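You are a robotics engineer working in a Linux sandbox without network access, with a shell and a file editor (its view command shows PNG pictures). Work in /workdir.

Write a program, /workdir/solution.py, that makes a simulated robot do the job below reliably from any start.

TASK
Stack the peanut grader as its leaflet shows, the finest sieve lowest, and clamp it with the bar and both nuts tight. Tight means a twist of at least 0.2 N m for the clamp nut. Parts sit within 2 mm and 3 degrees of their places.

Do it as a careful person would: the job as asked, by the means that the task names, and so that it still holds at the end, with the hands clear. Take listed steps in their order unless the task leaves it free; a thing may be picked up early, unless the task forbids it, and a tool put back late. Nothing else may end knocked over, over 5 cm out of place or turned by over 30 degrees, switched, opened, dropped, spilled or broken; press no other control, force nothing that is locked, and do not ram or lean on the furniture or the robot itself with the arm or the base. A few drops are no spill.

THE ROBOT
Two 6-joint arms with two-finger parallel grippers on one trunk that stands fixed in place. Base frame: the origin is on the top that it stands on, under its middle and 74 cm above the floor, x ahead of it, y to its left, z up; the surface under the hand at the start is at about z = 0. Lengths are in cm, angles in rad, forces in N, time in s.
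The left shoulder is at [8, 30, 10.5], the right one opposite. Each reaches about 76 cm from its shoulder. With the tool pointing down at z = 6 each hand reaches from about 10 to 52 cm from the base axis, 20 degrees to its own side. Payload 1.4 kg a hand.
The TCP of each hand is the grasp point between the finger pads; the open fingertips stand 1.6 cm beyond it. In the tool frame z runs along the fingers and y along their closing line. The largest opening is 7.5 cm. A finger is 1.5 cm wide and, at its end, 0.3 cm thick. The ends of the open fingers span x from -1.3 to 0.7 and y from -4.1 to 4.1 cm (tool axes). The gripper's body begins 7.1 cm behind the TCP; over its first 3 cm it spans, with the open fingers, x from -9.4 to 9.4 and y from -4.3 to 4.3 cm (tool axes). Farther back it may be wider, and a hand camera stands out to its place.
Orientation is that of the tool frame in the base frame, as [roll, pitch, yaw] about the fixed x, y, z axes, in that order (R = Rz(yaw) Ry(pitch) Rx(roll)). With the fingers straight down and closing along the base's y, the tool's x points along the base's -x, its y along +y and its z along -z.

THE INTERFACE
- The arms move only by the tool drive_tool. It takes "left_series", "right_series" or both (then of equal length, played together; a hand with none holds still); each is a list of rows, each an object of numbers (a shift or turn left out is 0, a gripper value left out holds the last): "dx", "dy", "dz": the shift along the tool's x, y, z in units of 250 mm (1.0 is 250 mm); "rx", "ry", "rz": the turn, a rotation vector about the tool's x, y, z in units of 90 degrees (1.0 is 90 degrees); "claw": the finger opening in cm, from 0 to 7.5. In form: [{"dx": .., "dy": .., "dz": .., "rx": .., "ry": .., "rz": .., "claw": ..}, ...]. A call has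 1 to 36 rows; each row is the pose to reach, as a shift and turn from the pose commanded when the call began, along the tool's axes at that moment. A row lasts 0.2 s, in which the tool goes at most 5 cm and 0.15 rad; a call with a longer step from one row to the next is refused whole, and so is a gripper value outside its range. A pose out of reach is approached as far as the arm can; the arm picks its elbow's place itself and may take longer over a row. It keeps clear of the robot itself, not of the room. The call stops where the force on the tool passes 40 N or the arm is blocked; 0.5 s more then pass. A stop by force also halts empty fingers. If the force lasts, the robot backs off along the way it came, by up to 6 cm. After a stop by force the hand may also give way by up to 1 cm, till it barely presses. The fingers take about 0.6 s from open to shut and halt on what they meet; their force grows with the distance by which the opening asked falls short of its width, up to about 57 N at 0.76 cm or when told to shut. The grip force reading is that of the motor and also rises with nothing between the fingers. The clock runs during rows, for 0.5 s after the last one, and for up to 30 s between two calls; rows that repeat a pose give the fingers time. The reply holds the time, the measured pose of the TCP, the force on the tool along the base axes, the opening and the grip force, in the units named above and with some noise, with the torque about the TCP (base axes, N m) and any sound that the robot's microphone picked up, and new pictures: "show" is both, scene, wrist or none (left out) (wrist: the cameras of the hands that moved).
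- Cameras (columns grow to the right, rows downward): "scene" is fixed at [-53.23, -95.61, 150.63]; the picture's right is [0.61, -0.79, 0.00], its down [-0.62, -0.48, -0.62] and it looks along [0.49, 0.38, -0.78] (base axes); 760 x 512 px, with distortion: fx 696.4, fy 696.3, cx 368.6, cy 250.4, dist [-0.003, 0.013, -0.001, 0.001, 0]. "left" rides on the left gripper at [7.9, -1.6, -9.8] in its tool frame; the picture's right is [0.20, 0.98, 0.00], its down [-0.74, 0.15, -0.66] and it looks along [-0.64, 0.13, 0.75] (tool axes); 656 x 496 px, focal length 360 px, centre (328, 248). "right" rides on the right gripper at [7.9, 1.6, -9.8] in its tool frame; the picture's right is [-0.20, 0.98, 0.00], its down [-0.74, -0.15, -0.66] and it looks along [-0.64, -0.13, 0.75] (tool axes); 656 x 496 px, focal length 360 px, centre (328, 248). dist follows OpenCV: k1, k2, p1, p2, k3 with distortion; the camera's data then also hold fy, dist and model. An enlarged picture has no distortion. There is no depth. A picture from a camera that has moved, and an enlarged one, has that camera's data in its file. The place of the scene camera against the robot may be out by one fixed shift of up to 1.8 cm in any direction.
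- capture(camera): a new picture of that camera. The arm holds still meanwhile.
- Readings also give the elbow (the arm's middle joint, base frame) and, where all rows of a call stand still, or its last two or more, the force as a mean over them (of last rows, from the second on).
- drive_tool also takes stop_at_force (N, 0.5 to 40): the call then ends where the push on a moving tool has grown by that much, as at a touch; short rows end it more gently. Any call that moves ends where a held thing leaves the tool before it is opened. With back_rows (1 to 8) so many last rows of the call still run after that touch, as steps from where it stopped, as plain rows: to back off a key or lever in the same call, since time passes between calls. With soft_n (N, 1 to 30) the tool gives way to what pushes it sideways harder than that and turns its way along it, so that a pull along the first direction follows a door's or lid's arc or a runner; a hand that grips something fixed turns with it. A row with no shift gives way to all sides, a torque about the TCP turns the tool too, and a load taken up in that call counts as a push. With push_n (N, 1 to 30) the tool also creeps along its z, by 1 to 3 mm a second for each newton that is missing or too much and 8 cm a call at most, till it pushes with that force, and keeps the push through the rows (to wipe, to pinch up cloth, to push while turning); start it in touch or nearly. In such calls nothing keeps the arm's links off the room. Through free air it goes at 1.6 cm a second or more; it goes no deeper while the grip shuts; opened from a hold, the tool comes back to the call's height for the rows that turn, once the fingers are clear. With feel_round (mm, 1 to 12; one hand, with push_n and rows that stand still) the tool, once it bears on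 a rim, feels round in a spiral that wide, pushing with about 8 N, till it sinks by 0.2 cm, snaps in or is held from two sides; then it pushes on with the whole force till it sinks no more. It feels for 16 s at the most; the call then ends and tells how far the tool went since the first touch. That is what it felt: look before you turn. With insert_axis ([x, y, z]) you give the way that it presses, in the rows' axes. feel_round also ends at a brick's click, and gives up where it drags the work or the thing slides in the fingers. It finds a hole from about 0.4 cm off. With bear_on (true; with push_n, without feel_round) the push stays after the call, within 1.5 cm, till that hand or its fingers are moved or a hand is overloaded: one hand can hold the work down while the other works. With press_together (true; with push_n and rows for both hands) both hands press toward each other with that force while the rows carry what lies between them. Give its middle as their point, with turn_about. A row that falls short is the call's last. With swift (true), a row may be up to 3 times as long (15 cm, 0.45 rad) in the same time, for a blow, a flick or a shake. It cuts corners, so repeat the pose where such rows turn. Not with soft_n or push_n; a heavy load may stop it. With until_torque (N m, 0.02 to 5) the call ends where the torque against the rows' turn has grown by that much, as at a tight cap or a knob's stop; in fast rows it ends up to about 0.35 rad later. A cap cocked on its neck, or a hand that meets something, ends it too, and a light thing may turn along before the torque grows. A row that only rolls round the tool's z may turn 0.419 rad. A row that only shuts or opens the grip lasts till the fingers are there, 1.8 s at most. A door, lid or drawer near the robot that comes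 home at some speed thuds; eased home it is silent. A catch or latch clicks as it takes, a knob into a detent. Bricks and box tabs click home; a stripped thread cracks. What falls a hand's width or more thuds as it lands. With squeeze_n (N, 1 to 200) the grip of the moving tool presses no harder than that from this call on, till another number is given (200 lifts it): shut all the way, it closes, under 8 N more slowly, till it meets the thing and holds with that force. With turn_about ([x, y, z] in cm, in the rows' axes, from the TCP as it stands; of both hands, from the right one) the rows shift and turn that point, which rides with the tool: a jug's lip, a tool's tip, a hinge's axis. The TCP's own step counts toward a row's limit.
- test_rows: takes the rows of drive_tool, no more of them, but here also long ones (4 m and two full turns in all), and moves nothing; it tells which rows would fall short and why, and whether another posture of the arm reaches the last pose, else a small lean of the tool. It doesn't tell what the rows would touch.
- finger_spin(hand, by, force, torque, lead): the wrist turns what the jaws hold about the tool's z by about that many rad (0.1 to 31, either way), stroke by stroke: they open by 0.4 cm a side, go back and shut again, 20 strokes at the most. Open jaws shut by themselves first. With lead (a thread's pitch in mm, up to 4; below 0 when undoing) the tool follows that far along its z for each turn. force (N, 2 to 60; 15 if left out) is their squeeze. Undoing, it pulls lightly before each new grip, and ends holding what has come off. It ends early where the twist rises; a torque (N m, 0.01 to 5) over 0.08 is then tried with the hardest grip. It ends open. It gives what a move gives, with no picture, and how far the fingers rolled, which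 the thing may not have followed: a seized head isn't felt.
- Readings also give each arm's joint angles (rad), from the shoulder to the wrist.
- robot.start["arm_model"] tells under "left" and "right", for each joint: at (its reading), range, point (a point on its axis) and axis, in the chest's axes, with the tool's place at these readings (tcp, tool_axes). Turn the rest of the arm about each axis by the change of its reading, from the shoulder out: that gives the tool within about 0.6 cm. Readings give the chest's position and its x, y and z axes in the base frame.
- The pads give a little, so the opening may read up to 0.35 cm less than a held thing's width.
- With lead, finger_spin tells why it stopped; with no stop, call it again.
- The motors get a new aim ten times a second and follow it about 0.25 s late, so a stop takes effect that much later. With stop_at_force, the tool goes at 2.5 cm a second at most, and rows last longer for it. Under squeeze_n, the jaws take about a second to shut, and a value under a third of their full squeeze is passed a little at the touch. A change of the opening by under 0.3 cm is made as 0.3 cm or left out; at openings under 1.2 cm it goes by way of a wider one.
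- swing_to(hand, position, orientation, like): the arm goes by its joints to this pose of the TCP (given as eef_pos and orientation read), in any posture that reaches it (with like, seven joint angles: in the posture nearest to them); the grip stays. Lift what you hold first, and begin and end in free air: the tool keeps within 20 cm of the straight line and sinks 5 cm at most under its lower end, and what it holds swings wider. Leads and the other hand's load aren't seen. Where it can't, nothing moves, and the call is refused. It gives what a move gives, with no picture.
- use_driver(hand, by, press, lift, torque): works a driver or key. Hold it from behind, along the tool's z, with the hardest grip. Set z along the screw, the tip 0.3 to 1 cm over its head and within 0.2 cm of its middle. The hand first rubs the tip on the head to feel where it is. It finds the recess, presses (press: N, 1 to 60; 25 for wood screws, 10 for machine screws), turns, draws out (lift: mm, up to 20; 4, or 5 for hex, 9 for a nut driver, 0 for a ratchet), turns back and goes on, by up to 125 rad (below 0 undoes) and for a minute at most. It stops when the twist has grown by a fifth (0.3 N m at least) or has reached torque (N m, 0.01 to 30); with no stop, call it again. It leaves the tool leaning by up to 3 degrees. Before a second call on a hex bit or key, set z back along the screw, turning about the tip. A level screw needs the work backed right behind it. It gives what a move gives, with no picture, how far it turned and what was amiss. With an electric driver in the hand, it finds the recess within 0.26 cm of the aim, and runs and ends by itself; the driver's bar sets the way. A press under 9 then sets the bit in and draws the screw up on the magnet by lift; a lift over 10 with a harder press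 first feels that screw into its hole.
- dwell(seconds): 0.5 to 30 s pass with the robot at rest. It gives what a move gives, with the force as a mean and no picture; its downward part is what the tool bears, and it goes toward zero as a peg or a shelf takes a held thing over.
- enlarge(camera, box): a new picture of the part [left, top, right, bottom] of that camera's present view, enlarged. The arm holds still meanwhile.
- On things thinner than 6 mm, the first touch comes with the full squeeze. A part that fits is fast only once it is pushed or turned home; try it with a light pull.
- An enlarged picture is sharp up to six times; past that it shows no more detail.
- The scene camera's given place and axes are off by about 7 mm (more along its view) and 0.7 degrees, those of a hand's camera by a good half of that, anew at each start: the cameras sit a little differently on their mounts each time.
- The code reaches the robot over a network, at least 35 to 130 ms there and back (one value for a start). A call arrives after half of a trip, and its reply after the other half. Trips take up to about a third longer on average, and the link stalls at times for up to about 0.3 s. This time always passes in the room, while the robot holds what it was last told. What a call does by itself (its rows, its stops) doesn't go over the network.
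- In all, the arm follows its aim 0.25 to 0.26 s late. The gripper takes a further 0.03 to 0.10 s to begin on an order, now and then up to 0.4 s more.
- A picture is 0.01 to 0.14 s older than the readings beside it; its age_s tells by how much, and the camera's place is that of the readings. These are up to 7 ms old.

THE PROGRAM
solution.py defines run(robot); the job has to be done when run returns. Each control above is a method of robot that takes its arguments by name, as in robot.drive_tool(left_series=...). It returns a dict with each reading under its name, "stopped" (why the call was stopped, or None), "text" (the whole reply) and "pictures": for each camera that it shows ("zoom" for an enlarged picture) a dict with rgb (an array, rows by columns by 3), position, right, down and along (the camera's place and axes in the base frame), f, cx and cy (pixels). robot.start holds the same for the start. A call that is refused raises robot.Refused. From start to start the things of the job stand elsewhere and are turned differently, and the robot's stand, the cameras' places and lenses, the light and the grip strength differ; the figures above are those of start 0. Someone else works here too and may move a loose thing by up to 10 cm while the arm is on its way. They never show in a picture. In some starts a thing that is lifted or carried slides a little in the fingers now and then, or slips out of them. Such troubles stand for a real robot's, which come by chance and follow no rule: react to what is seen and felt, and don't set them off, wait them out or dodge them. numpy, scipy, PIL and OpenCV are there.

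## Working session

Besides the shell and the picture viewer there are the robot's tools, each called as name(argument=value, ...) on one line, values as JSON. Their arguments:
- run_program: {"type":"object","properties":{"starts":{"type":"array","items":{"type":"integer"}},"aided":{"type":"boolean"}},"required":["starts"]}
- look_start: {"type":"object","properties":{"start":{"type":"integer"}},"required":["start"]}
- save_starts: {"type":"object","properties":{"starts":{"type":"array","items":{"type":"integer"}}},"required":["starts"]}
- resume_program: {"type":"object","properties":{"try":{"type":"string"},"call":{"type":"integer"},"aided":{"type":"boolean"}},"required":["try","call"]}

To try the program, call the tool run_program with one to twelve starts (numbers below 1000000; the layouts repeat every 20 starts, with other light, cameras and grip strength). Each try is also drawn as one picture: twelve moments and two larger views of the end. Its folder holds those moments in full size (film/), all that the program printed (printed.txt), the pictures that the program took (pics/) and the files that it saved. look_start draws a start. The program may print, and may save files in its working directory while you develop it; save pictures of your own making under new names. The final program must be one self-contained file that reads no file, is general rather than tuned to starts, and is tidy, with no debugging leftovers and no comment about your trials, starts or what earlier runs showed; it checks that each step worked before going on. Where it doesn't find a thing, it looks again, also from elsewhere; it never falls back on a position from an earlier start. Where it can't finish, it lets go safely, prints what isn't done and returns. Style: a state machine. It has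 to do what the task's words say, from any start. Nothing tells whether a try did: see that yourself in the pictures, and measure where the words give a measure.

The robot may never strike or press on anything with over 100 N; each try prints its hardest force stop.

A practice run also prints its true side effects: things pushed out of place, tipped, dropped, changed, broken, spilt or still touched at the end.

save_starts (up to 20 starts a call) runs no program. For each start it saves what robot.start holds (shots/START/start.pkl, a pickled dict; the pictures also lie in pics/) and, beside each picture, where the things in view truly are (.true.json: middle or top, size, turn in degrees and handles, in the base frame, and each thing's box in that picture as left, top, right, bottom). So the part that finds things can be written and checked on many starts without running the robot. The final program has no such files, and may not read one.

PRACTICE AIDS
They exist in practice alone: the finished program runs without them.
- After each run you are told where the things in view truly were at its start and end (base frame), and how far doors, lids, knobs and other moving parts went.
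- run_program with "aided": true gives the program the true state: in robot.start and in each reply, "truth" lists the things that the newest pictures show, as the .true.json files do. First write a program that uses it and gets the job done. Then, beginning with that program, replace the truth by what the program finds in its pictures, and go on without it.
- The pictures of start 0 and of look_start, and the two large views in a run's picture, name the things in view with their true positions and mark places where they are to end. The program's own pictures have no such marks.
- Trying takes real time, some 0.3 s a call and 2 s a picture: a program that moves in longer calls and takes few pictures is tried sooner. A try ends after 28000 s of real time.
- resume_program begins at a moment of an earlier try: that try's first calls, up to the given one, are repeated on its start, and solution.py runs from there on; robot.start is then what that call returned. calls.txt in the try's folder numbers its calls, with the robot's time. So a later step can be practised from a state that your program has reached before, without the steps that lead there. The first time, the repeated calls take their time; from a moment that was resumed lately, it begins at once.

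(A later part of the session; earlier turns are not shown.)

View /workdir/view/a.png

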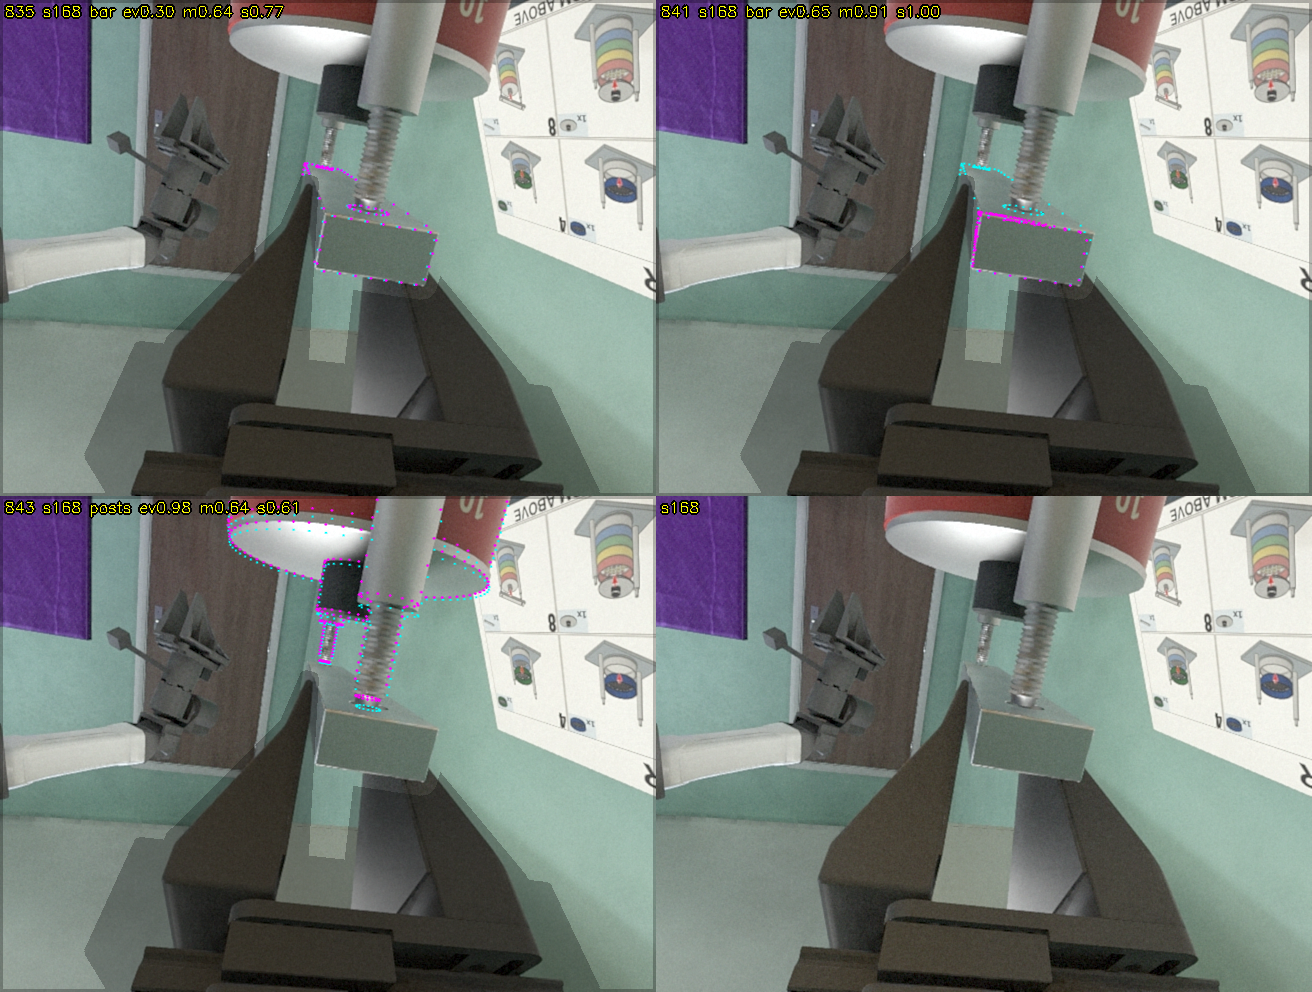

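```bash
cd /workdir; wc -l src/*; cat src/70_eyes*
```

```text
    17 src/00_head.py
   215 src/10_geometry.py
   204 src/20_shapes.py
   171 src/30_world.py
   301 src/40_plans.py
   344 src/50_vision.py
   223 src/60_arm.py
   287 src/70_eyes.py
   654 src/80_job.py
     2 src/90_run.py
  2418 total
# ---------------------------------------------------------------------------------------------------
# Finding and measuring things

VIEWS = 3


def is_sound(fit, matched=0.45, seen=0.2):
    return fit.matched > matched and fit.seen > seen and fit.evidence > 0.55 * fit.seen


def is_there(fit, seen=0.2):
    """Whether a thing is where it was expected; if its edges fit well, colours that it mirrors do not count against it."""
    return is_sound(fit, seen=seen) or fit.matched > 0.72 and fit.seen > seen and fit.sharpness > 0.4 * fit.seen


def best_of(fits):
    return max((fit for fit in fits if fit is not None), key=lambda fit: fit.merit, default=None)


def closest_of(fits):
    return max(fits, key=lambda fit: fit.closeness)


class Eyes:
    """Keeps the world's things up to date from the three cameras."""

    def __init__(self, robot, world):
        self.robot, self.world = robot, world
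        self.calibration = Calibration(world)
        picture = robot.start["pictures"]["scene"]
        self.scene_camera, self.scene_gains = camera_pose(picture), white_balance(picture["rgb"])

    def without_robot(self, shot):
        """Blank the arms in a shot; a hand's own gripper is blanked already."""
        for arm in self.world.arms.values():
            links, gripper = arm_balls(arm.hand, arm.joints + arm.offsets, arm.opening)
            shot.blank_balls(links if arm is shot.arm else np.vstack([links, gripper]))
        return shot

    def overview(self, count=2):
        """The work area from the scene camera, put together from count by count enlarged pictures."""
        whole = self.robot.start["pictures"]["scene"]
        size = np.array(whole["rgb"].shape[1::-1])
        middle, half = self.area()
        corners = np.column_stack(grid(*np.transpose([middle - half, middle + half]), [0, 5]))
        pixels = np.clip(Shot(whole, self.scene_camera, self.scene_gains).pixels(corners), 0, size)
        span = size * np.clip((np.ptp(pixels, axis=0) / size).max(), 0.4, 1)
        first, tile = np.clip((pixels.min(0) + pixels.max(0) - span) / 2, 0, size - span), span / count
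        tiles = [[self.robot.enlarge(camera="scene", box=np.r_[corner, corner + tile].tolist())["pictures"]["zoom"]
                  for corner in (first + tile * [column, row] for column in range(count))] for row in range(count)]
        rgb = np.vstack([np.hstack([picture["rgb"] for picture in row]) for row in tiles])
        return self.without_robot(Shot(tiles[0][0] | {"rgb": rgb}, self.scene_camera, self.scene_gains))

    def area(self):
        """The middle and the half sides of the rectangle in which things may lie."""
        if "board" not in self.world.things:
            return WORK_MIDDLE, WORK_HALF
        return np.array([WORK_MIDDLE[0], self.world.things["board"][1, 3]]), np.array([WORK_HALF[0], 49.0])

    def recall(self, shots):
        """The shots, with their cameras where the calibration now puts them."""
        for shot in shots:
            shot.camera = self.calibration.camera(shot, self.calibration.state)
        return shots

    def calibrate_mount(self, arm, picture):
        shapes = {"fingers": finger_shape(arm.opening)}
        shot = arm.shot(picture, masked=False)
        fit = locate(shot, {"fingers": arm.tool}, ["fingers"], spread(0.45, 0.45, 0.7, 0.7), shapes=shapes)
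        if fit.matched > 0.5:
            self.calibration.observe(shot, lambda state: self.calibration.tool(shot, state), fit)

    def find_stand(self, shots):
        """Find the stand anywhere in the shots, and learn from all that show it."""
        fits = {}
        for shot in shots:
            guesses = scan([shot], "stand", WORK_MIDDLE + [4, 0], (14, 35), BOARD_TOP, 3)
            fits[shot] = best_of(self.fit_stand(shot, {"stand": guess}) for guess in guesses)
        shots = sorted((shot for shot in shots if fits[shot] is not None), key=lambda shot: -fits[shot].merit)
        if not shots or not is_sound(fits[shots[0]], 0.55, 0.4):
            raise Trouble("the stand is not in sight")
        frame = fits[shots[0]].frame
        self.world.things["stand"] = flat(*frame[:2, 3], BOARD_TOP, bearing(frame[:3, 0]))
        self.calibration.reset_stand(frame, 5.0, 8 * DEG)
        for shot in shots:
            self.learn_stand(*self.recall([shot]), may_have_moved=False)

    def fit_stand(self, shot, scene):
        """Fit the stand, with what is built on it, from a rough guess."""
        names, fits = list(scene), []
        for doubt in (spread(1.5, 1.2, 2.5, 5), spread(0.7, 0.7, 2, 3)):
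            fits.append(locate(shot, scene | self.carried(shot.arm), names, doubt))
            scene = {name: fits[-1].frame @ inverse(scene["stand"]) @ scene[name] for name in names}
        return best_of(fits)

    def see_stand(self, shot, bare):
        """Fit the stand, bare or with what is built on it, where it is expected."""
        scene = self.world.things | self.carried(shot.arm)
        names = [name for name in ["stand"] + self.world.built * (not bare)
                 if name not in NUTS and shot.shows(apply(scene[name], SHAPES[name].edges[0][:, :3])).mean() > 0.2]
        if "stand" not in names:
            scene["posts"], names = scene.pop("stand"), ["posts"] + names
        doubt = 2 * self.calibration.doubt(shot) + spread(0.1, 0.05, 0.2, 0.4)
        fit = locate(shot, scene, names, doubt)
        if fit.matched < 0.7 and fit.seen > 0.2:
            wider = locate(shot, scene, names, 4 * doubt)
            return wider if wider.closeness > fit.closeness + 0.1 else fit
        return fit

    def seek_stand(self, shot, may_have_moved):
        """Look for the stand all round the place where it was thought to be."""
        things, calibration = self.world.things, self.calibration
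        stand, fits = things["stand"], []
        for guess in [stand] + scan([shot], "stand", stand[:2, 3], (14, 14), BOARD_TOP):
            guess = flat(*guess[:3, 3], bearing(stand[:3, 0]) + wrap(offset(stand, guess)[5], np.pi))
            fits.append(self.fit_stand(shot, {name: guess @ inverse(stand) @ things[name] for name in ["stand"] + self.world.built}))
        fit = best_of(fits)
        if not is_sound(fit, 0.55):
            return None
        step = offset(stand, fit.frame)
        if step @ np.linalg.solve(calibration.doubt(shot) + fit.covariance, step) > 30:
            if not may_have_moved:
                return None
            calibration.reset_stand(fit.frame, 3.0, 5 * DEG)
        return fit

    def learn_stand(self, shot, seek=True, may_have_moved=True, bare=False):
        """Take the stand from a hand camera's shot; gives its pose as that shot shows it, or None."""
        fit = self.see_stand(shot, bare)
        if not is_there(fit, 0.1):
            fit = self.seek_stand(shot, may_have_moved) if seek or fit.seen > 0.35 else None
        if fit is None:
            return None
        arm, mount = shot.arm, shot.arm.mount
        self.calibration.observe(shot, self.calibration.stand, fit)
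        if arm.load is not None:
            arm.load.frame = arm.mount @ inverse(mount) @ arm.load.frame
        old, shot.camera = shot.camera, self.calibration.camera(shot, self.calibration.state)
        return shot.camera @ inverse(old) @ fit.frame

    def find_board(self, shots):
        """Find the board under the stand, and fit it in one shot after another."""
        things = self.world.things
        guesses = scan(self.recall(shots), "board", things["stand"][:2, 3], (14, 21), 0.0, 1)
        if not guesses:
            raise Trouble("the board is not in sight")
        things["board"], doubt = guesses[0], spread(1.5, 0.01, 0.01, 1.5)
        for shot in shots[::-1]:
            fit = locate(shot, things, ["board"], doubt + spread(0.2, 0.15, 0.15, 0.3))
            if is_sound(fit, 0.4, 0.03):
                things["board"], doubt = flat(*fit.frame[:2, 3], 0, bearing(fit.frame[:3, 0])), fit.covariance

    def align_scene_camera(self, shot):
        """Correct the scene camera's pose by board and stand, which the hands have measured; gives whether that worked."""
        for doubt in (spread(1.5, 1.5, 0.9, 0.9), spread(0.6, 0.6, 0.3, 0.3)):
            fit = locate(shot, self.world.things, ["board", "stand"], doubt, shot.camera)
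            if is_sound(fit, 0.3):
                self.scene_camera = shot.camera = shot.camera @ inverse(fit.frame) @ shot.camera
        return is_sound(fit, 0.3)

    @staticmethod
    def carried(arm):
        return {} if arm.load is None else {arm.load.name: arm.tool @ arm.load.frame}

    def resting(self, name, frame, doubt=1.5):
        """The poses in which a thing may lie at about this place: flat, or leaning on the board's edge."""
        shape, board = SHAPES[name], self.world.things["board"]
        gap = edge_gap(board, frame[:3, 3])
        overlap = (edge_gap(board, apply(frame, shape.balls[:, :3])) + shape.balls[:, 3]).max()
        x, y, yaw = *frame[:2, 3], bearing(frame[:3, 0])
        poses = [flat(x, y, BOARD_TOP if gap > -1 else 0, yaw)]
        if overlap > -0.3 * doubt and gap < doubt and name not in NUTS:
            within = apply(inverse(board), frame[:3, 3])[:2]
            axis = (BOARD_HALF - np.abs(within)).argmin()
            out = board[:3, axis] * np.sign(within[axis])
            out = out if shape.round else frame[:3, 0] * np.sign(out @ frame[:3, 0])
            poses.append(pose(upright(UP + out / shape.radius) @ turn(2, yaw), [x, y, 0.95]))
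        return poses

    def verify(self, name, frame, shots, doubt):
        """Fit a guess in the shots that show it best; the scores are those of all these shots together."""
        shape, scene = SHAPES[name], self.world.things
        clear = {shot: clarity(shot, apply(frame, shape.balls[:, :3])).mean() for shot in shots}
        views = sorted((shot for shot in shots if clear[shot] > 0.05), key=lambda shot: -clear[shot])[:VIEWS]
        fits = []
        for shot in views[:1] + views:
            pivot = pose(frame[:3, :3], centre_of(name, frame))
            fit = locate(shot, scene | {name: frame}, [name], doubt, pivot, rough=True)
            fit.frame = fit.frame @ inverse(pivot) @ frame
            if not fits or is_sound(fit) and fit.merit > best_of(fits).merit:
                frame = fit.frame
            fits.append(fit)
            doubt = np.minimum(doubt, spread(0.2 + 0.04 * shape.radius, 0.3, 4, 4))
        if not fits:
            return Fit(np.zeros(6), doubt, frame=frame)
        best, shares = best_of(fits[1:]), np.array([fit.seen for fit in fits[1:]]) + 1e-6
        matched = np.average([fit.matched for fit in fits[1:]], weights=shares)
        evidence = sum(fit.evidence for fit in fits[1:]) / shares.sum() * shares.max()
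        return replace(best, evidence=evidence, matched=matched, seen=shares.max())

    def search(self, name, shots, middle, half, heights=None):
        """The best fit of a loose part that lies flat, or in any way at one of some heights; or None."""
        shape = SHAPES[name]
        if heights is None:
            guesses = [(frame, spread(0.2 + 0.1 * shape.radius, 0.2, 1 + 3 * (slant(frame) > 0), 0.01 if shape.round else 4))
                       for guess in scan(shots, name, middle, half, 0.0, 6, world=self.world) for frame in self.resting(name, guess)]
        else:
            guesses = [(frame, spread(0.2 * shape.radius, 0.2 * shape.radius, 10, 10))
                       for z in heights for frame in scan(shots, name, middle, half, z, 10, True, self.world)]
        fits = [self.verify(name, frame, shots, doubt) for frame, doubt in guesses]
        self.debug = fits
        fits = [fit for fit in fits if is_sound(fit, 0.5, 0.3) and fit.evidence > 1.05 * fit.seen and self.world.is_open(name, fit.frame)]
        return max(fits, key=lambda fit: fit.merit / (fit.seen + 0.3), default=None)

    def spot(self, name, shots, middle, half, heights=(0.0,)):
        """Search shots for a loose part and note its place; gives whether it was found."""
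        self.world.things.pop(name, None)
        fit = self.search(name, shots, middle, half)
        if fit is None or name in NUTS and fit.matched < 0.68:
            fit = best_of([fit, self.search(name, shots, middle, half, heights)])
        if fit is not None:
            self.world.things[name] = fit.frame
        return fit is not None

    def review(self, shot):
        """Follow up loose parts that the shot no longer shows in their places; gives whether any had moved."""
        things, moved = self.world.things, False
        for name in PARTS:
            if name in self.world.built or name not in things or things[name][2, 3] > 2 * BOARD_TOP:
                continue
            old = locate(shot, things, [name], spread(0.7, 0.3, 1, 0.01 if SHAPES[name].round else 3), rough=True)
            if old.seen > 0.5 and not is_sound(old, 0.6):
                new = self.search(name, [shot], things[name][:2, 3], (14, 14))
                if new is not None and is_sound(new, 0.6) and new.merit > old.merit + 0.6:
                    things[name], moved = new.frame, True
        return moved

    def measure(self, name, shot):
        """A close look at a part before it is gripped; gives whether it is there."""
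        things, shape = self.world.things, SHAPES[name]
        frame = things[name]
        yaw = 0.01 if shape.round and slant(frame) < TUMBLED else 4

        def near(guess):
            return locate(shot, things | {name: guess}, [name], spread(0.7, 0.3, 1 if slant(guess) < 2 * DEG else 4, yaw))

        fit = near(frame)
        if frame[2, 3] < 2 * BOARD_TOP and slant(frame) < TUMBLED and edge_gap(things["board"], frame[:3, 3]) < shape.radius + 1:
            rests = self.resting(name, fit.frame, 0.6) if is_sound(fit, 0.55) else self.resting(name, frame)
            plausible = [fit] if slant(fit.frame) < 4 * DEG or len(rests) > 1 else []
            fit = best_of([near(rest) for rest in rests] + plausible)
        if not is_sound(fit, 0.55, 0.4):
            fit = best_of([fit, locate(shot, things, [name], spread(1.3, 0.8, 7, yaw))])
        if name in NUTS and not is_sound(fit, 0.8, 0.4):
            fit = best_of([fit, self.search(name, [shot], frame[:2, 3], (7, 7), [0.0])])
        if is_sound(fit, 0.45, 0.3):
            things[name] = fit.frame
        return is_sound(fit, 0.45, 0.3)

    def in_hand(self, arm, shot):
        """Measure how the load lies in the fingers, allowing for more and more slip; gives whether it was seen there."""
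        name = arm.load.name
        tool = shot.camera @ inverse(arm.mount)
        frame = tool @ clamped(arm.load)
        grip = pose(frame[:3, :3], apply(tool, np.array([0, 0, 0.8])))
        axes = np.kron(np.eye(2), tool[:3, :3])
        fits = []
        for scale in (0.3, 1, 2, 4, 5, 6, 7)[not arm.load.measured:]:
            slide = 0.1 if name == "bar" or name in NUTS else 0.15
            slack = np.array([slide, 0.02, slide, 0.4 * DEG, 2 * DEG, 0.4 * DEG]) * scale + [0, 0.02, 0, 0.4 * DEG, 0, 0.4 * DEG]
            fits.append(locate(shot, self.world.things | {name: frame}, [name], axes @ np.diag(slack ** 2) @ axes.T, grip))
            fit = max(fits, key=lambda fit: fit.closeness - 0.3 * norm(fit.step[:3]))
            if is_there(fit) and fit.matched > (0.88 if scale < 1 else 0.8 if scale < 4 else 0.65):
                break
        if is_there(fit):
            arm.load = Load(name, inverse(tool) @ fit.frame @ inverse(grip) @ frame, True)
        return is_there(fit)

    def placed(self, name, shot, stand, expected):
        """A part's pose on the stand, in the stand's axes, from a shot that shows the stand at that pose; or None."""
        change = stand @ inverse(self.world.things["stand"])
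        scene = {other: change @ frame for other, frame in self.world.things.items()} | {name: stand @ expected}
        yaw = 0.01 if SHAPES[name].round else 2
        fit = locate(shot, scene, [name], spread(0.2, 0.2, 1.5, yaw))
        if not is_sound(fit, 0.7):
            fit = closest_of([fit, locate(shot, scene, [name], spread(0.6, 0.6, 5, 3 * yaw))])
        return inverse(stand) @ fit.frame if is_there(fit) else None
```

```bash
cd /workdir; cat src/50_vision*
```

```text
# ---------------------------------------------------------------------------------------------------
# Vision: shapes are laid over pictures, scored by their edges and colours, and fitted

DIRECTIONS = 8
GRADIENT_STEP = np.float32(1e-4)
COLOURS = ("red", "yellow", "green", "blue", "slate", "steel", "black", "wood")


def ramp(value, zero, one):
    return np.clip((value - zero) / (one - zero), 0, 1)


def white_balance(rgb):
    """Gains that make the pale parts of a picture grey."""
    pixels = rgb.reshape(-1, 3).astype(np.float32) + 1
    pale = pixels[(pixels.min(1) > 0.76 * pixels.max(1)) & (pixels.max(1) > 90) & (pixels.max(1) < 250)]
    if len(pale) < 2000:
        return np.ones(3, np.float32)
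    return np.median(pale.mean(1, keepdims=True) / pale, axis=0)


def colour_maps(rgb):
    """How well each pixel matches each of COLOURS, from 0 to 1."""
    hue, saturation, value = cv2.split(cv2.cvtColor(cv2.GaussianBlur(rgb.astype(np.float32) / 255, (0, 0), 1.0),
                                                    cv2.COLOR_RGB2HSV))

    def near(middle, width):
        return ramp(np.abs(wrap(hue - middle, 360)), width + 8, width)

    lit = ramp(value, 0.06, 0.12)
    yellow = near(50, 11) * ramp(saturation + 0.02 * (hue - 42), 0.72, 0.86) * lit
    surround = cv2.resize(cv2.blur(cv2.dilate(value[::4, ::4], np.ones((15, 15))), (9, 9)), value.shape[::-1])
    dark = ramp(value / np.maximum(surround, 0.35), 0.42, 0.28)
    return [near(0, 11) * ramp(saturation, 0.45, 0.6) * lit, yellow,
            near(112, 32) * ramp(saturation, 0.33, 0.47) * lit, near(222, 18) * ramp(saturation, 0.25, 0.55) * lit,
            near(205, 40) * ramp(saturation, 0.03, 0.12) * ramp(saturation, 0.62, 0.5) * ramp(value, 0.8, 0.65) * lit,
            ramp(saturation, 0.36, 0.22) * (1 - dark), dark * ramp(saturation * value, 0.14, 0.07),
            near(35, 12) * ramp(saturation, 0.22, 0.34) * (1 - yellow) * lit]


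def camera_pose(picture):
    left, _, right = np.linalg.svd(np.column_stack([picture["right"], picture["down"], picture["along"]]))
    return pose(left @ right, picture["position"])


class Shot:
    """A picture with its camera's pose; parts that the robot covers can be blanked."""

    def __init__(self, picture, camera, gains):
        self.rgb, self.focal, self.camera, self.gains = picture["rgb"], picture["f"], camera, gains
        self.centre = np.array([picture["cx"], picture["cy"]]) - 0.5
        smooth = cv2.GaussianBlur(np.log(self.rgb.astype(np.float32) + 20), (0, 0), 0.9)
        self.gradient = [(cv2.Scharr(smooth, -1, dx, 1 - dx) / 32 / GRADIENT_STEP).astype(np.int16) for dx in (1, 0)]
        self.free = np.pad(np.ones(np.subtract(self.rgb.shape[:2], 6), np.uint8), 3)
        self.pyramid = []
        self.arm = self.joints = None

    def pixels(self, points):
        local = apply(inverse(self.camera), points)
        return self.centre + self.focal * local[..., :2] / np.maximum(local[..., 2:], 0.5)

    def depth(self, points):
        return (points - self.camera[:3, 3]) @ self.camera[:3, 2]

    def shows(self, points):
        column, row = np.clip(np.round(self.pixels(points)), 0, np.subtract(self.free.shape[::-1], 1)).astype(int).T
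        return (self.free[row, column] > 0) & (self.depth(points) > 2)

    def silhouette(self, points, border):
        """Which pixels the convex hull of some points covers, with a border."""
        hull, mask = cv2.convexHull(self.pixels(points).astype(np.int32)), np.zeros_like(self.free)
        cv2.fillConvexPoly(mask, hull, 1)
        return cv2.polylines(mask, [hull], True, 1, 2 * border) > 0

    def blank_balls(self, balls):
        for ball, pixel, depth in zip(balls, self.pixels(balls[:, :3]), self.depth(balls[:, :3])):
            if depth > 2 * ball[3]:
                cv2.circle(self.free, pixel.astype(int).tolist(), int(self.focal * ball[3] / depth), 0, -1)

    def maps(self, level):
        """Evidence for each edge direction and colour, at the picture's size halved level times."""
        if not self.pyramid:
            gradient = [part * GRADIENT_STEP for part in self.gradient]
            edges = [edge_strength(*gradient, np.cos(angle), np.sin(angle))[0]
                     for angle in np.linspace(0, np.pi, DIRECTIONS, endpoint=False, dtype=np.float32)]
            edges = [(edge / (edge + 0.04) * self.free).astype(np.float32) for edge in edges]
            colours, free = colour_maps(self.rgb * self.gains), self.free.astype(np.float32)
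            for _ in range(6):
                edges = [cv2.dilate(edge, np.ones((3, 3))) for edge in edges]
                soft = np.array([cv2.GaussianBlur(edge, (0, 0), 1.0) for edge in edges])
                layers = np.concatenate([soft - 0.5 * soft.mean(0) - 0.15, np.array(colours) - 0.5]) * free
                self.pyramid.append(np.pad((100 * layers).astype(np.int8), ((0, 0), (1, 1), (1, 1))))
                edges = [edge[::2, ::2] for edge in edges]
                colours, free = [cv2.pyrDown(colour.astype(np.float32)) for colour in colours], cv2.pyrDown(free)
        return self.pyramid[min(level, 5)], 2 ** min(level, 5)

    def nearest_edges(self, pixels, normals, reach):
        """For each pixel, how far along its normal an edge lies, and how clear that edge is."""
        shifts = np.arange(-reach - 1, reach + 1.01, 0.5)
        where = (pixels[:, None] + normals[:, None] * shifts[:, None]).astype(np.float32)
        gradient = [cv2.remap(part, where, None, cv2.INTER_LINEAR) * GRADIENT_STEP for part in self.gradient]
        strength, across = edge_strength(*gradient, normals[:, None, :1], normals[:, None, 1:])
        peaks = np.zeros_like(strength)
        peaks[:, 2:-2] = strength[:, 2:-2] * (across[:, 2:-2] >= across[:, 3:-1]) * (across[:, 2:-2] > across[:, 1:-3])
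        clear = peaks / (peaks + 0.03) * (peaks > 0.008)
        rows, best = np.arange(len(pixels)), np.maximum((clear * np.exp(-(shifts / reach) ** 2)).argmax(1), 2)
        before, peak, after = (across[rows, best + step] for step in (-2, 0, 2))
        fine = np.clip(0.5 * (after - before) / np.maximum(2 * peak - before - after, 1e-6), -0.5, 0.5)
        return shifts[best] + fine, clear[rows, best]


def edge_strength(dx, dy, cos, sin):
    across, along = (np.sqrt(np.einsum("...i,...i", part, part)) for part in (dx * cos + dy * sin, dx * sin - dy * cos))
    return np.maximum(across - 1.3 * along, 0), across


class Overlay:
    """What a shot would show of some things in a scene, moved as one about a pivot."""

    def __init__(self, shot, scene, names, pivot, shapes=SHAPES):
        self.shot, self.pivot = shot, pose(np.eye(3), pivot)
        eye = shot.camera[:3, 3]
        rows, layers, weights = [], [], []
        for name in names:
            shape, frame = shapes[name], scene[name]
            lines = shape.edges + [flanks(tube, apply(inverse(frame), eye), count) for tube, count in shape.outlines]
            for label, part in [("edge", np.vstack(lines))] + list(shape.spots.items()):
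                rows.append(np.hstack([apply(frame, part[:, :3]), part[:, 3:] @ frame[:3, :3].T]))
                layer = -1 if label.endswith("edge") else DIRECTIONS + COLOURS.index(label.split()[-1])
                weight = (2.5 if layer < 0 else 1.0) * (-0.5 if label.startswith("not") else 1.0)
                layers.append(np.full(len(part), layer))
                weights.append(np.full(len(part), weight))
        rows, layers, weights = np.vstack(rows), np.concatenate(layers), np.concatenate(weights)
        own = np.ones(len(rows), bool)
        for name in names:
            own &= ~hidden(shapes[name].solids, scene[name], rows[:, :3], eye)
        for layer, weight in set(zip(layers, weights)):
            group = (layers == layer) & (weights == weight)
            weights[group] /= max(1, (group & own).sum())
        self.edge_count = (own & (layers < 0) & (weights > 0)).sum()
        for name in set(scene) - set(names) - {"board"}:
            own &= ~hidden(shapes[name].solids, scene[name], rows[:, :3], eye)
        own &= shot.depth(rows[:, :3]) > 2
        self.points, self.tangents = rows[own, :3] - pivot, rows[own, 3:]
        self.layers, self.weights = layers[own], weights[own]
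        self.is_edge = self.layers < 0
        normals = self.project(np.zeros(6))[2]
        self.layers[self.is_edge] = np.round(bearing(normals) * DIRECTIONS / np.pi) % DIRECTIONS
        self.is_edge &= self.weights > 0

    def project(self, step):
        """The edge points' places, pixels and normals, and how their pixels move along these with the step."""
        frame, shot = nudged(self.pivot, step), self.shot
        points = apply(frame, self.points[self.is_edge])
        pixels = shot.pixels(points)
        normals = (shot.pixels(points + 0.01 * self.tangents[self.is_edge] @ frame[:3, :3].T) - pixels)[:, ::-1] * [1, -1]
        normals /= norm(normals)[:, None] + 1e-12
        rates = np.column_stack([normals * shot.focal, -((pixels - shot.centre) * normals).sum(1)])
        rates = rates @ shot.camera[:3, :3].T / np.maximum(shot.depth(points), 2)[:, None]
        return points, pixels, normals, np.hstack([rates, np.cross(points - frame[:3, 3], rates)])

    def evidence(self, steps, tolerance, colour=1.0):
        """How much the picture's edges, and its colours by that share, speak for each step, allowing for so many pixels."""
        maps, scale = self.shot.maps(int(max(0, round(np.log2(tolerance / 2)))))
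        lens = np.column_stack([np.eye(3)[:, :2] * self.shot.focal / scale, [*(self.shot.centre / scale + 1.5), 1]])
        matrices = (lens @ (inverse(self.shot.camera) @ nudged(self.pivot, steps))[:, :3]).astype(np.float32)
        homogeneous = np.vstack([self.points.T, np.ones(len(self.points))]).astype(np.float32)
        u, v, w = (matrices[:, row] @ homogeneous for row in range(3))
        w = np.maximum(w, 0.5)
        _, height, width = maps.shape
        cells = np.clip(v / w, 0, height - 1).astype(np.int32) * width + np.clip(u / w, 0, width - 1).astype(np.int32)
        weights = np.where(self.layers < DIRECTIONS, 0.01, 0.01 * colour) * self.weights
        return maps.ravel()[cells + (self.layers * height * width).astype(np.int32)] @ weights.astype(np.float32)

    def polish(self, step, prior, reaches=(4, 3, 2, 2)):
        """Fit the edges from a nearby step; prior is the inverse covariance of steps about zero."""
        information, matched = prior, np.zeros(0)
        for reach in reaches:
            points, pixels, normals, rates = self.project(step)
            shown = self.shot.shows(points)
            if shown.sum() < 8:
                return Fit(step, np.linalg.inv(prior))
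            noise = np.hypot(0.6, 0.025 * self.shot.focal / self.shot.depth(points[shown]))
            gaps, clear = self.shot.nearest_edges(pixels[shown], normals[shown], max(reach, round(np.median(noise))))
            rates, change = rates[shown], np.zeros(6)
            for _ in range(3):
                misfit = (gaps - rates @ change) / noise
                weights = clear / noise ** 2 / (1 + (2 * misfit / reach) ** 2) * min(1, 40 / len(gaps))
                information = prior + rates.T @ (rates * weights[:, None])
                change = np.linalg.solve(information, rates.T @ (weights * gaps) - prior @ step)
            step = offset(self.pivot, nudged(nudged(self.pivot, step), change))
            matched = np.minimum(1, 2 * clear) * (np.abs(misfit) < 1.5)
        evidence, sharpness = (self.evidence(step[None], 2 * np.median(noise), colour)[0] for colour in (1.0, 0.25))
        return Fit(step, np.linalg.inv(information), evidence, sharpness, matched.mean(), len(matched) / self.edge_count)

    def swarm(self, covariance, metric, colour):
        """The steps that the picture speaks for most, narrowed down from coarse to fine."""
        prior, tolerance = np.linalg.inv(covariance), 2.0
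        while np.linalg.det(np.eye(6) + covariance @ metric / tolerance ** 2) > 60 ** 2:
            tolerance *= 2
        steps = 1.2 * RANDOM.normal(size=(2500, 6)) @ np.linalg.cholesky(covariance).T
        while tolerance >= 2:
            jitter = np.linalg.cholesky(np.linalg.inv(2 * prior + 2 * metric / tolerance ** 2)).T
            for scale in (1.0, 0.6):
                scores = self.evidence(steps, tolerance, colour) - unlikeliness(steps, prior)
                best = steps[np.argsort(-scores)[:60 if tolerance > 2 else 20]]
                children = best[RANDOM.integers(len(best), size=700)] + scale * RANDOM.normal(size=(700, 6)) @ jitter
                steps = np.vstack([best, children])
            tolerance /= 2
        return list(best[::4])

    def neighbours(self, step, prior, metric):
        """Promising steps a few pixels from this one and from each other; edges that run side by side are easily mixed up."""
        jitter = np.linalg.cholesky(np.linalg.inv(prior / 4 + metric / 6)).T
        steps = step + RANDOM.normal(size=(1500, 6)) @ jitter * RANDOM.uniform(0.3, 1.5, (1500, 1))
        chosen = [step]
        for other in steps[np.argsort(unlikeliness(steps, prior) - self.evidence(steps, 2, 0.0))[:300]]:
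            apart = chosen - other
            if len(chosen) <= 8 and ((apart @ metric) * apart).sum(1).min() > 1.5 ** 2:
                chosen.append(other)
        return chosen[1:]


def unlikeliness(steps, prior):
    return 0.004 * ((steps @ prior) * steps).sum(-1)


@dataclass
class Fit:
    """A step of a shape, its covariance, the evidence for it, and the shares of edges matched and in view.

    Evidence and merit tell what a thing is; sharpness and closeness, which trust colours less, tell just where.
    """
    step: np.ndarray
    covariance: np.ndarray
    evidence: float = -1.0
    sharpness: float = -1.0
    matched: float = 0.0
    seen: float = 0.0
    frame: np.ndarray = None

    @property
    def merit(self):
        return self.evidence + 1.5 * self.matched * self.seen

    @property
    def closeness(self):
        return self.sharpness + 1.5 * self.matched * self.seen


def spread(shift, lift, tilt, yaw):
    return np.diag(np.square([shift, shift, lift, tilt * DEG, tilt * DEG, yaw * DEG]))


def locate(shot, scene, names, covariance, frame=None, shapes=SHAPES, rough=False):
    """Find things near their places in the scene; covariance is that of the frame that they move with."""
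    frame = scene[names[0]] if frame is None else frame
    overlay = Overlay(shot, scene, names, frame[:3, 3], shapes)
    prior = np.linalg.inv(covariance)
    points, _, _, rates = overlay.project(np.zeros(6))
    inside = norm(shot.pixels(points) - shot.centre) < 1.3 * norm(shot.centre)
    if inside.sum() < 8:
        return Fit(np.zeros(6), covariance, frame=frame)
    metric = rates[inside].T @ rates[inside] / inside.sum()

    def worth(fit):
        return (fit.merit if rough else fit.closeness) - unlikeliness(fit.step, prior)

    steps = overlay.swarm(covariance, metric, 1.0) + ([] if rough else overlay.swarm(covariance, metric, 0.0))
    fit = max((overlay.polish(step, prior) for step in steps), key=worth)
    if not rough:
        fit = max([fit] + [overlay.polish(step, prior, (3, 2, 2)) for step in overlay.neighbours(fit.step, prior, metric)], key=worth)
    found = nudged(frame, fit.step)
    moved = scene | {name: found @ inverse(frame) @ scene[name] for name in names}
    last = Overlay(shot, moved, names, found[:3, 3], shapes)
    last.points = apply(pose(frame[:3, :3] @ found[:3, :3].T, np.zeros(3)), last.points)
    last.tangents, last.pivot = last.tangents @ found[:3, :3] @ frame[:3, :3].T, overlay.pivot
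    fit = last.polish(fit.step, prior, (3, 2, 2))
    fit.frame = nudged(frame, fit.step)
    return fit


def attitudes(name, tumbled=False):
    """The orientations in which to look for a thing: upright, or if it is round also leaning, on its side and upside down."""
    if name == "board":
        return turn(2, np.arange(80, 101, 2.5) * DEG)
    if not SHAPES[name].round:
        return turn(2, np.arange(-90, 90, 7.5) * DEG)
    rings = ((0, 1), (18, 6), (45, 8), (90, 12), (160, 6), (180, 1)) if tumbled else ((0, 1),)
    return np.concatenate([turn(2, np.arange(count) * 2 * np.pi / count) @ turn(1, tilt * DEG) for tilt, count in rings])


def scan(shots, name, middle, half, z, count=4, tumbled=False, world=None):
    """The likeliest poses of a thing at height z within a rectangle, best first.

    With a world, z counts from the board or the table, and only places that are open to the thing count.
    """
    shape = SHAPES[name]
    pace = min(1.0, 0.3 * shape.radius) * (2 if name == "board" else 1)
    cell = 14.0
    across = np.arange(pace / 2 - cell / 2, cell / 2, pace)
    steps = np.zeros((len(across) ** 2, 6))
    steps[:, :2] = np.column_stack(grid(across, across))
    hits = []
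    counts = np.ceil(2 * np.asarray(half) / cell)
    for x, y in zip(*grid(*(centre + cell * (np.arange(n) - (n - 1) / 2) for centre, n in zip(middle, counts)))):
        place = np.array([x, y, z])
        views = [(shot, 1.0) for shot in shots]
        if world is not None:
            steps[:, 2] = BOARD_TOP * (edge_gap(world.things["board"], place + steps[:, :3]) > -0.4 * shape.radius)
            views = [(shot, clarity(shot, place + steps[:, :3])) for shot in shots]
            views = [(shot, weights) for shot, weights in views if weights.max() > 0.1]
        for rot in attitudes(name, tumbled) if views else ():
            sag = (shape.radius if shape.round else 0) * norm(rot[:2, 2]) + shape.height * max(0, -rot[2, 2])
            frame, scores = pose(rot, place + sag * UP), 0
            for shot, weights in views:
                tolerance = max(2.0, 0.8 * pace * shot.focal / max(norm(place - shot.camera[:3, 3]), 12))
                scores += weights * Overlay(shot, {name: frame}, [name], place).evidence(steps, tolerance)
            frames = shifted(frame, steps[:, :3])
            scores *= (world is None or world.is_open(name, frames)) / (0.5 + sum(weights for _, weights in views))
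            hits += [(scores[index], frames[index]) for index in np.argsort(-scores)[:3] if scores[index] > 0]
    poses = []
    for _, frame in sorted(hits, key=lambda hit: -hit[0])[:300]:
        if len(poses) < count and all(norm(offset(frame, kept) * [1, 1, 0, 7, 7, 7]) > 2.5 for kept in poses):
            poses.append(frame)
    return poses


def finger_shape(opening):
    """The outline of the two fingers, in the tool's frame."""
    corners = np.array([[0.68, -0.04, 1.31], [-0.58, -0.03, 1.22], [-4.66, 0.2, -3.31], [0.71, 0.26, 1.5],
                        [0.73, 0.76, -1.3], [0.69, 2.39, -5.11], [0.73, 0.34, -5.51]]) + [0, opening / 2, 0]
    lines = ((0, 1, 5), (1, 2, 20), (3, 4, 16), (4, 5, 20), (0, 6, 10))
    return Shape([], [segment(corners[a] * [1, side, 1], corners[b] * [1, side, 1], count)
                      for side in (1, -1) for a, b, count in lines], [], {})


def gripper_hulls(opening):
    """Convex pieces that cover the gripper as its own camera sees it, in the tool's frame."""
    levels = ((1.6, -0.6, 0.3), (-1.3, -2.9, 0.78), (-5.4, -6.5, 2.65), (-6.5, -7.5, 2.75))
    hulls = [[(x, side * (opening / 2 + y), z) for z, far, thick in pair for x in (0.73, far) for y in (0, thick)]
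             for side in (1, -1) for pair in zip(levels, levels[1:])]
    half = max(4.3, opening / 2 + 2.7)
    return [np.array(hull) for hull in hulls + [list(zip(*grid([0.75, -9.4], [-half, half], [-5.6, -7.5])))]]
```

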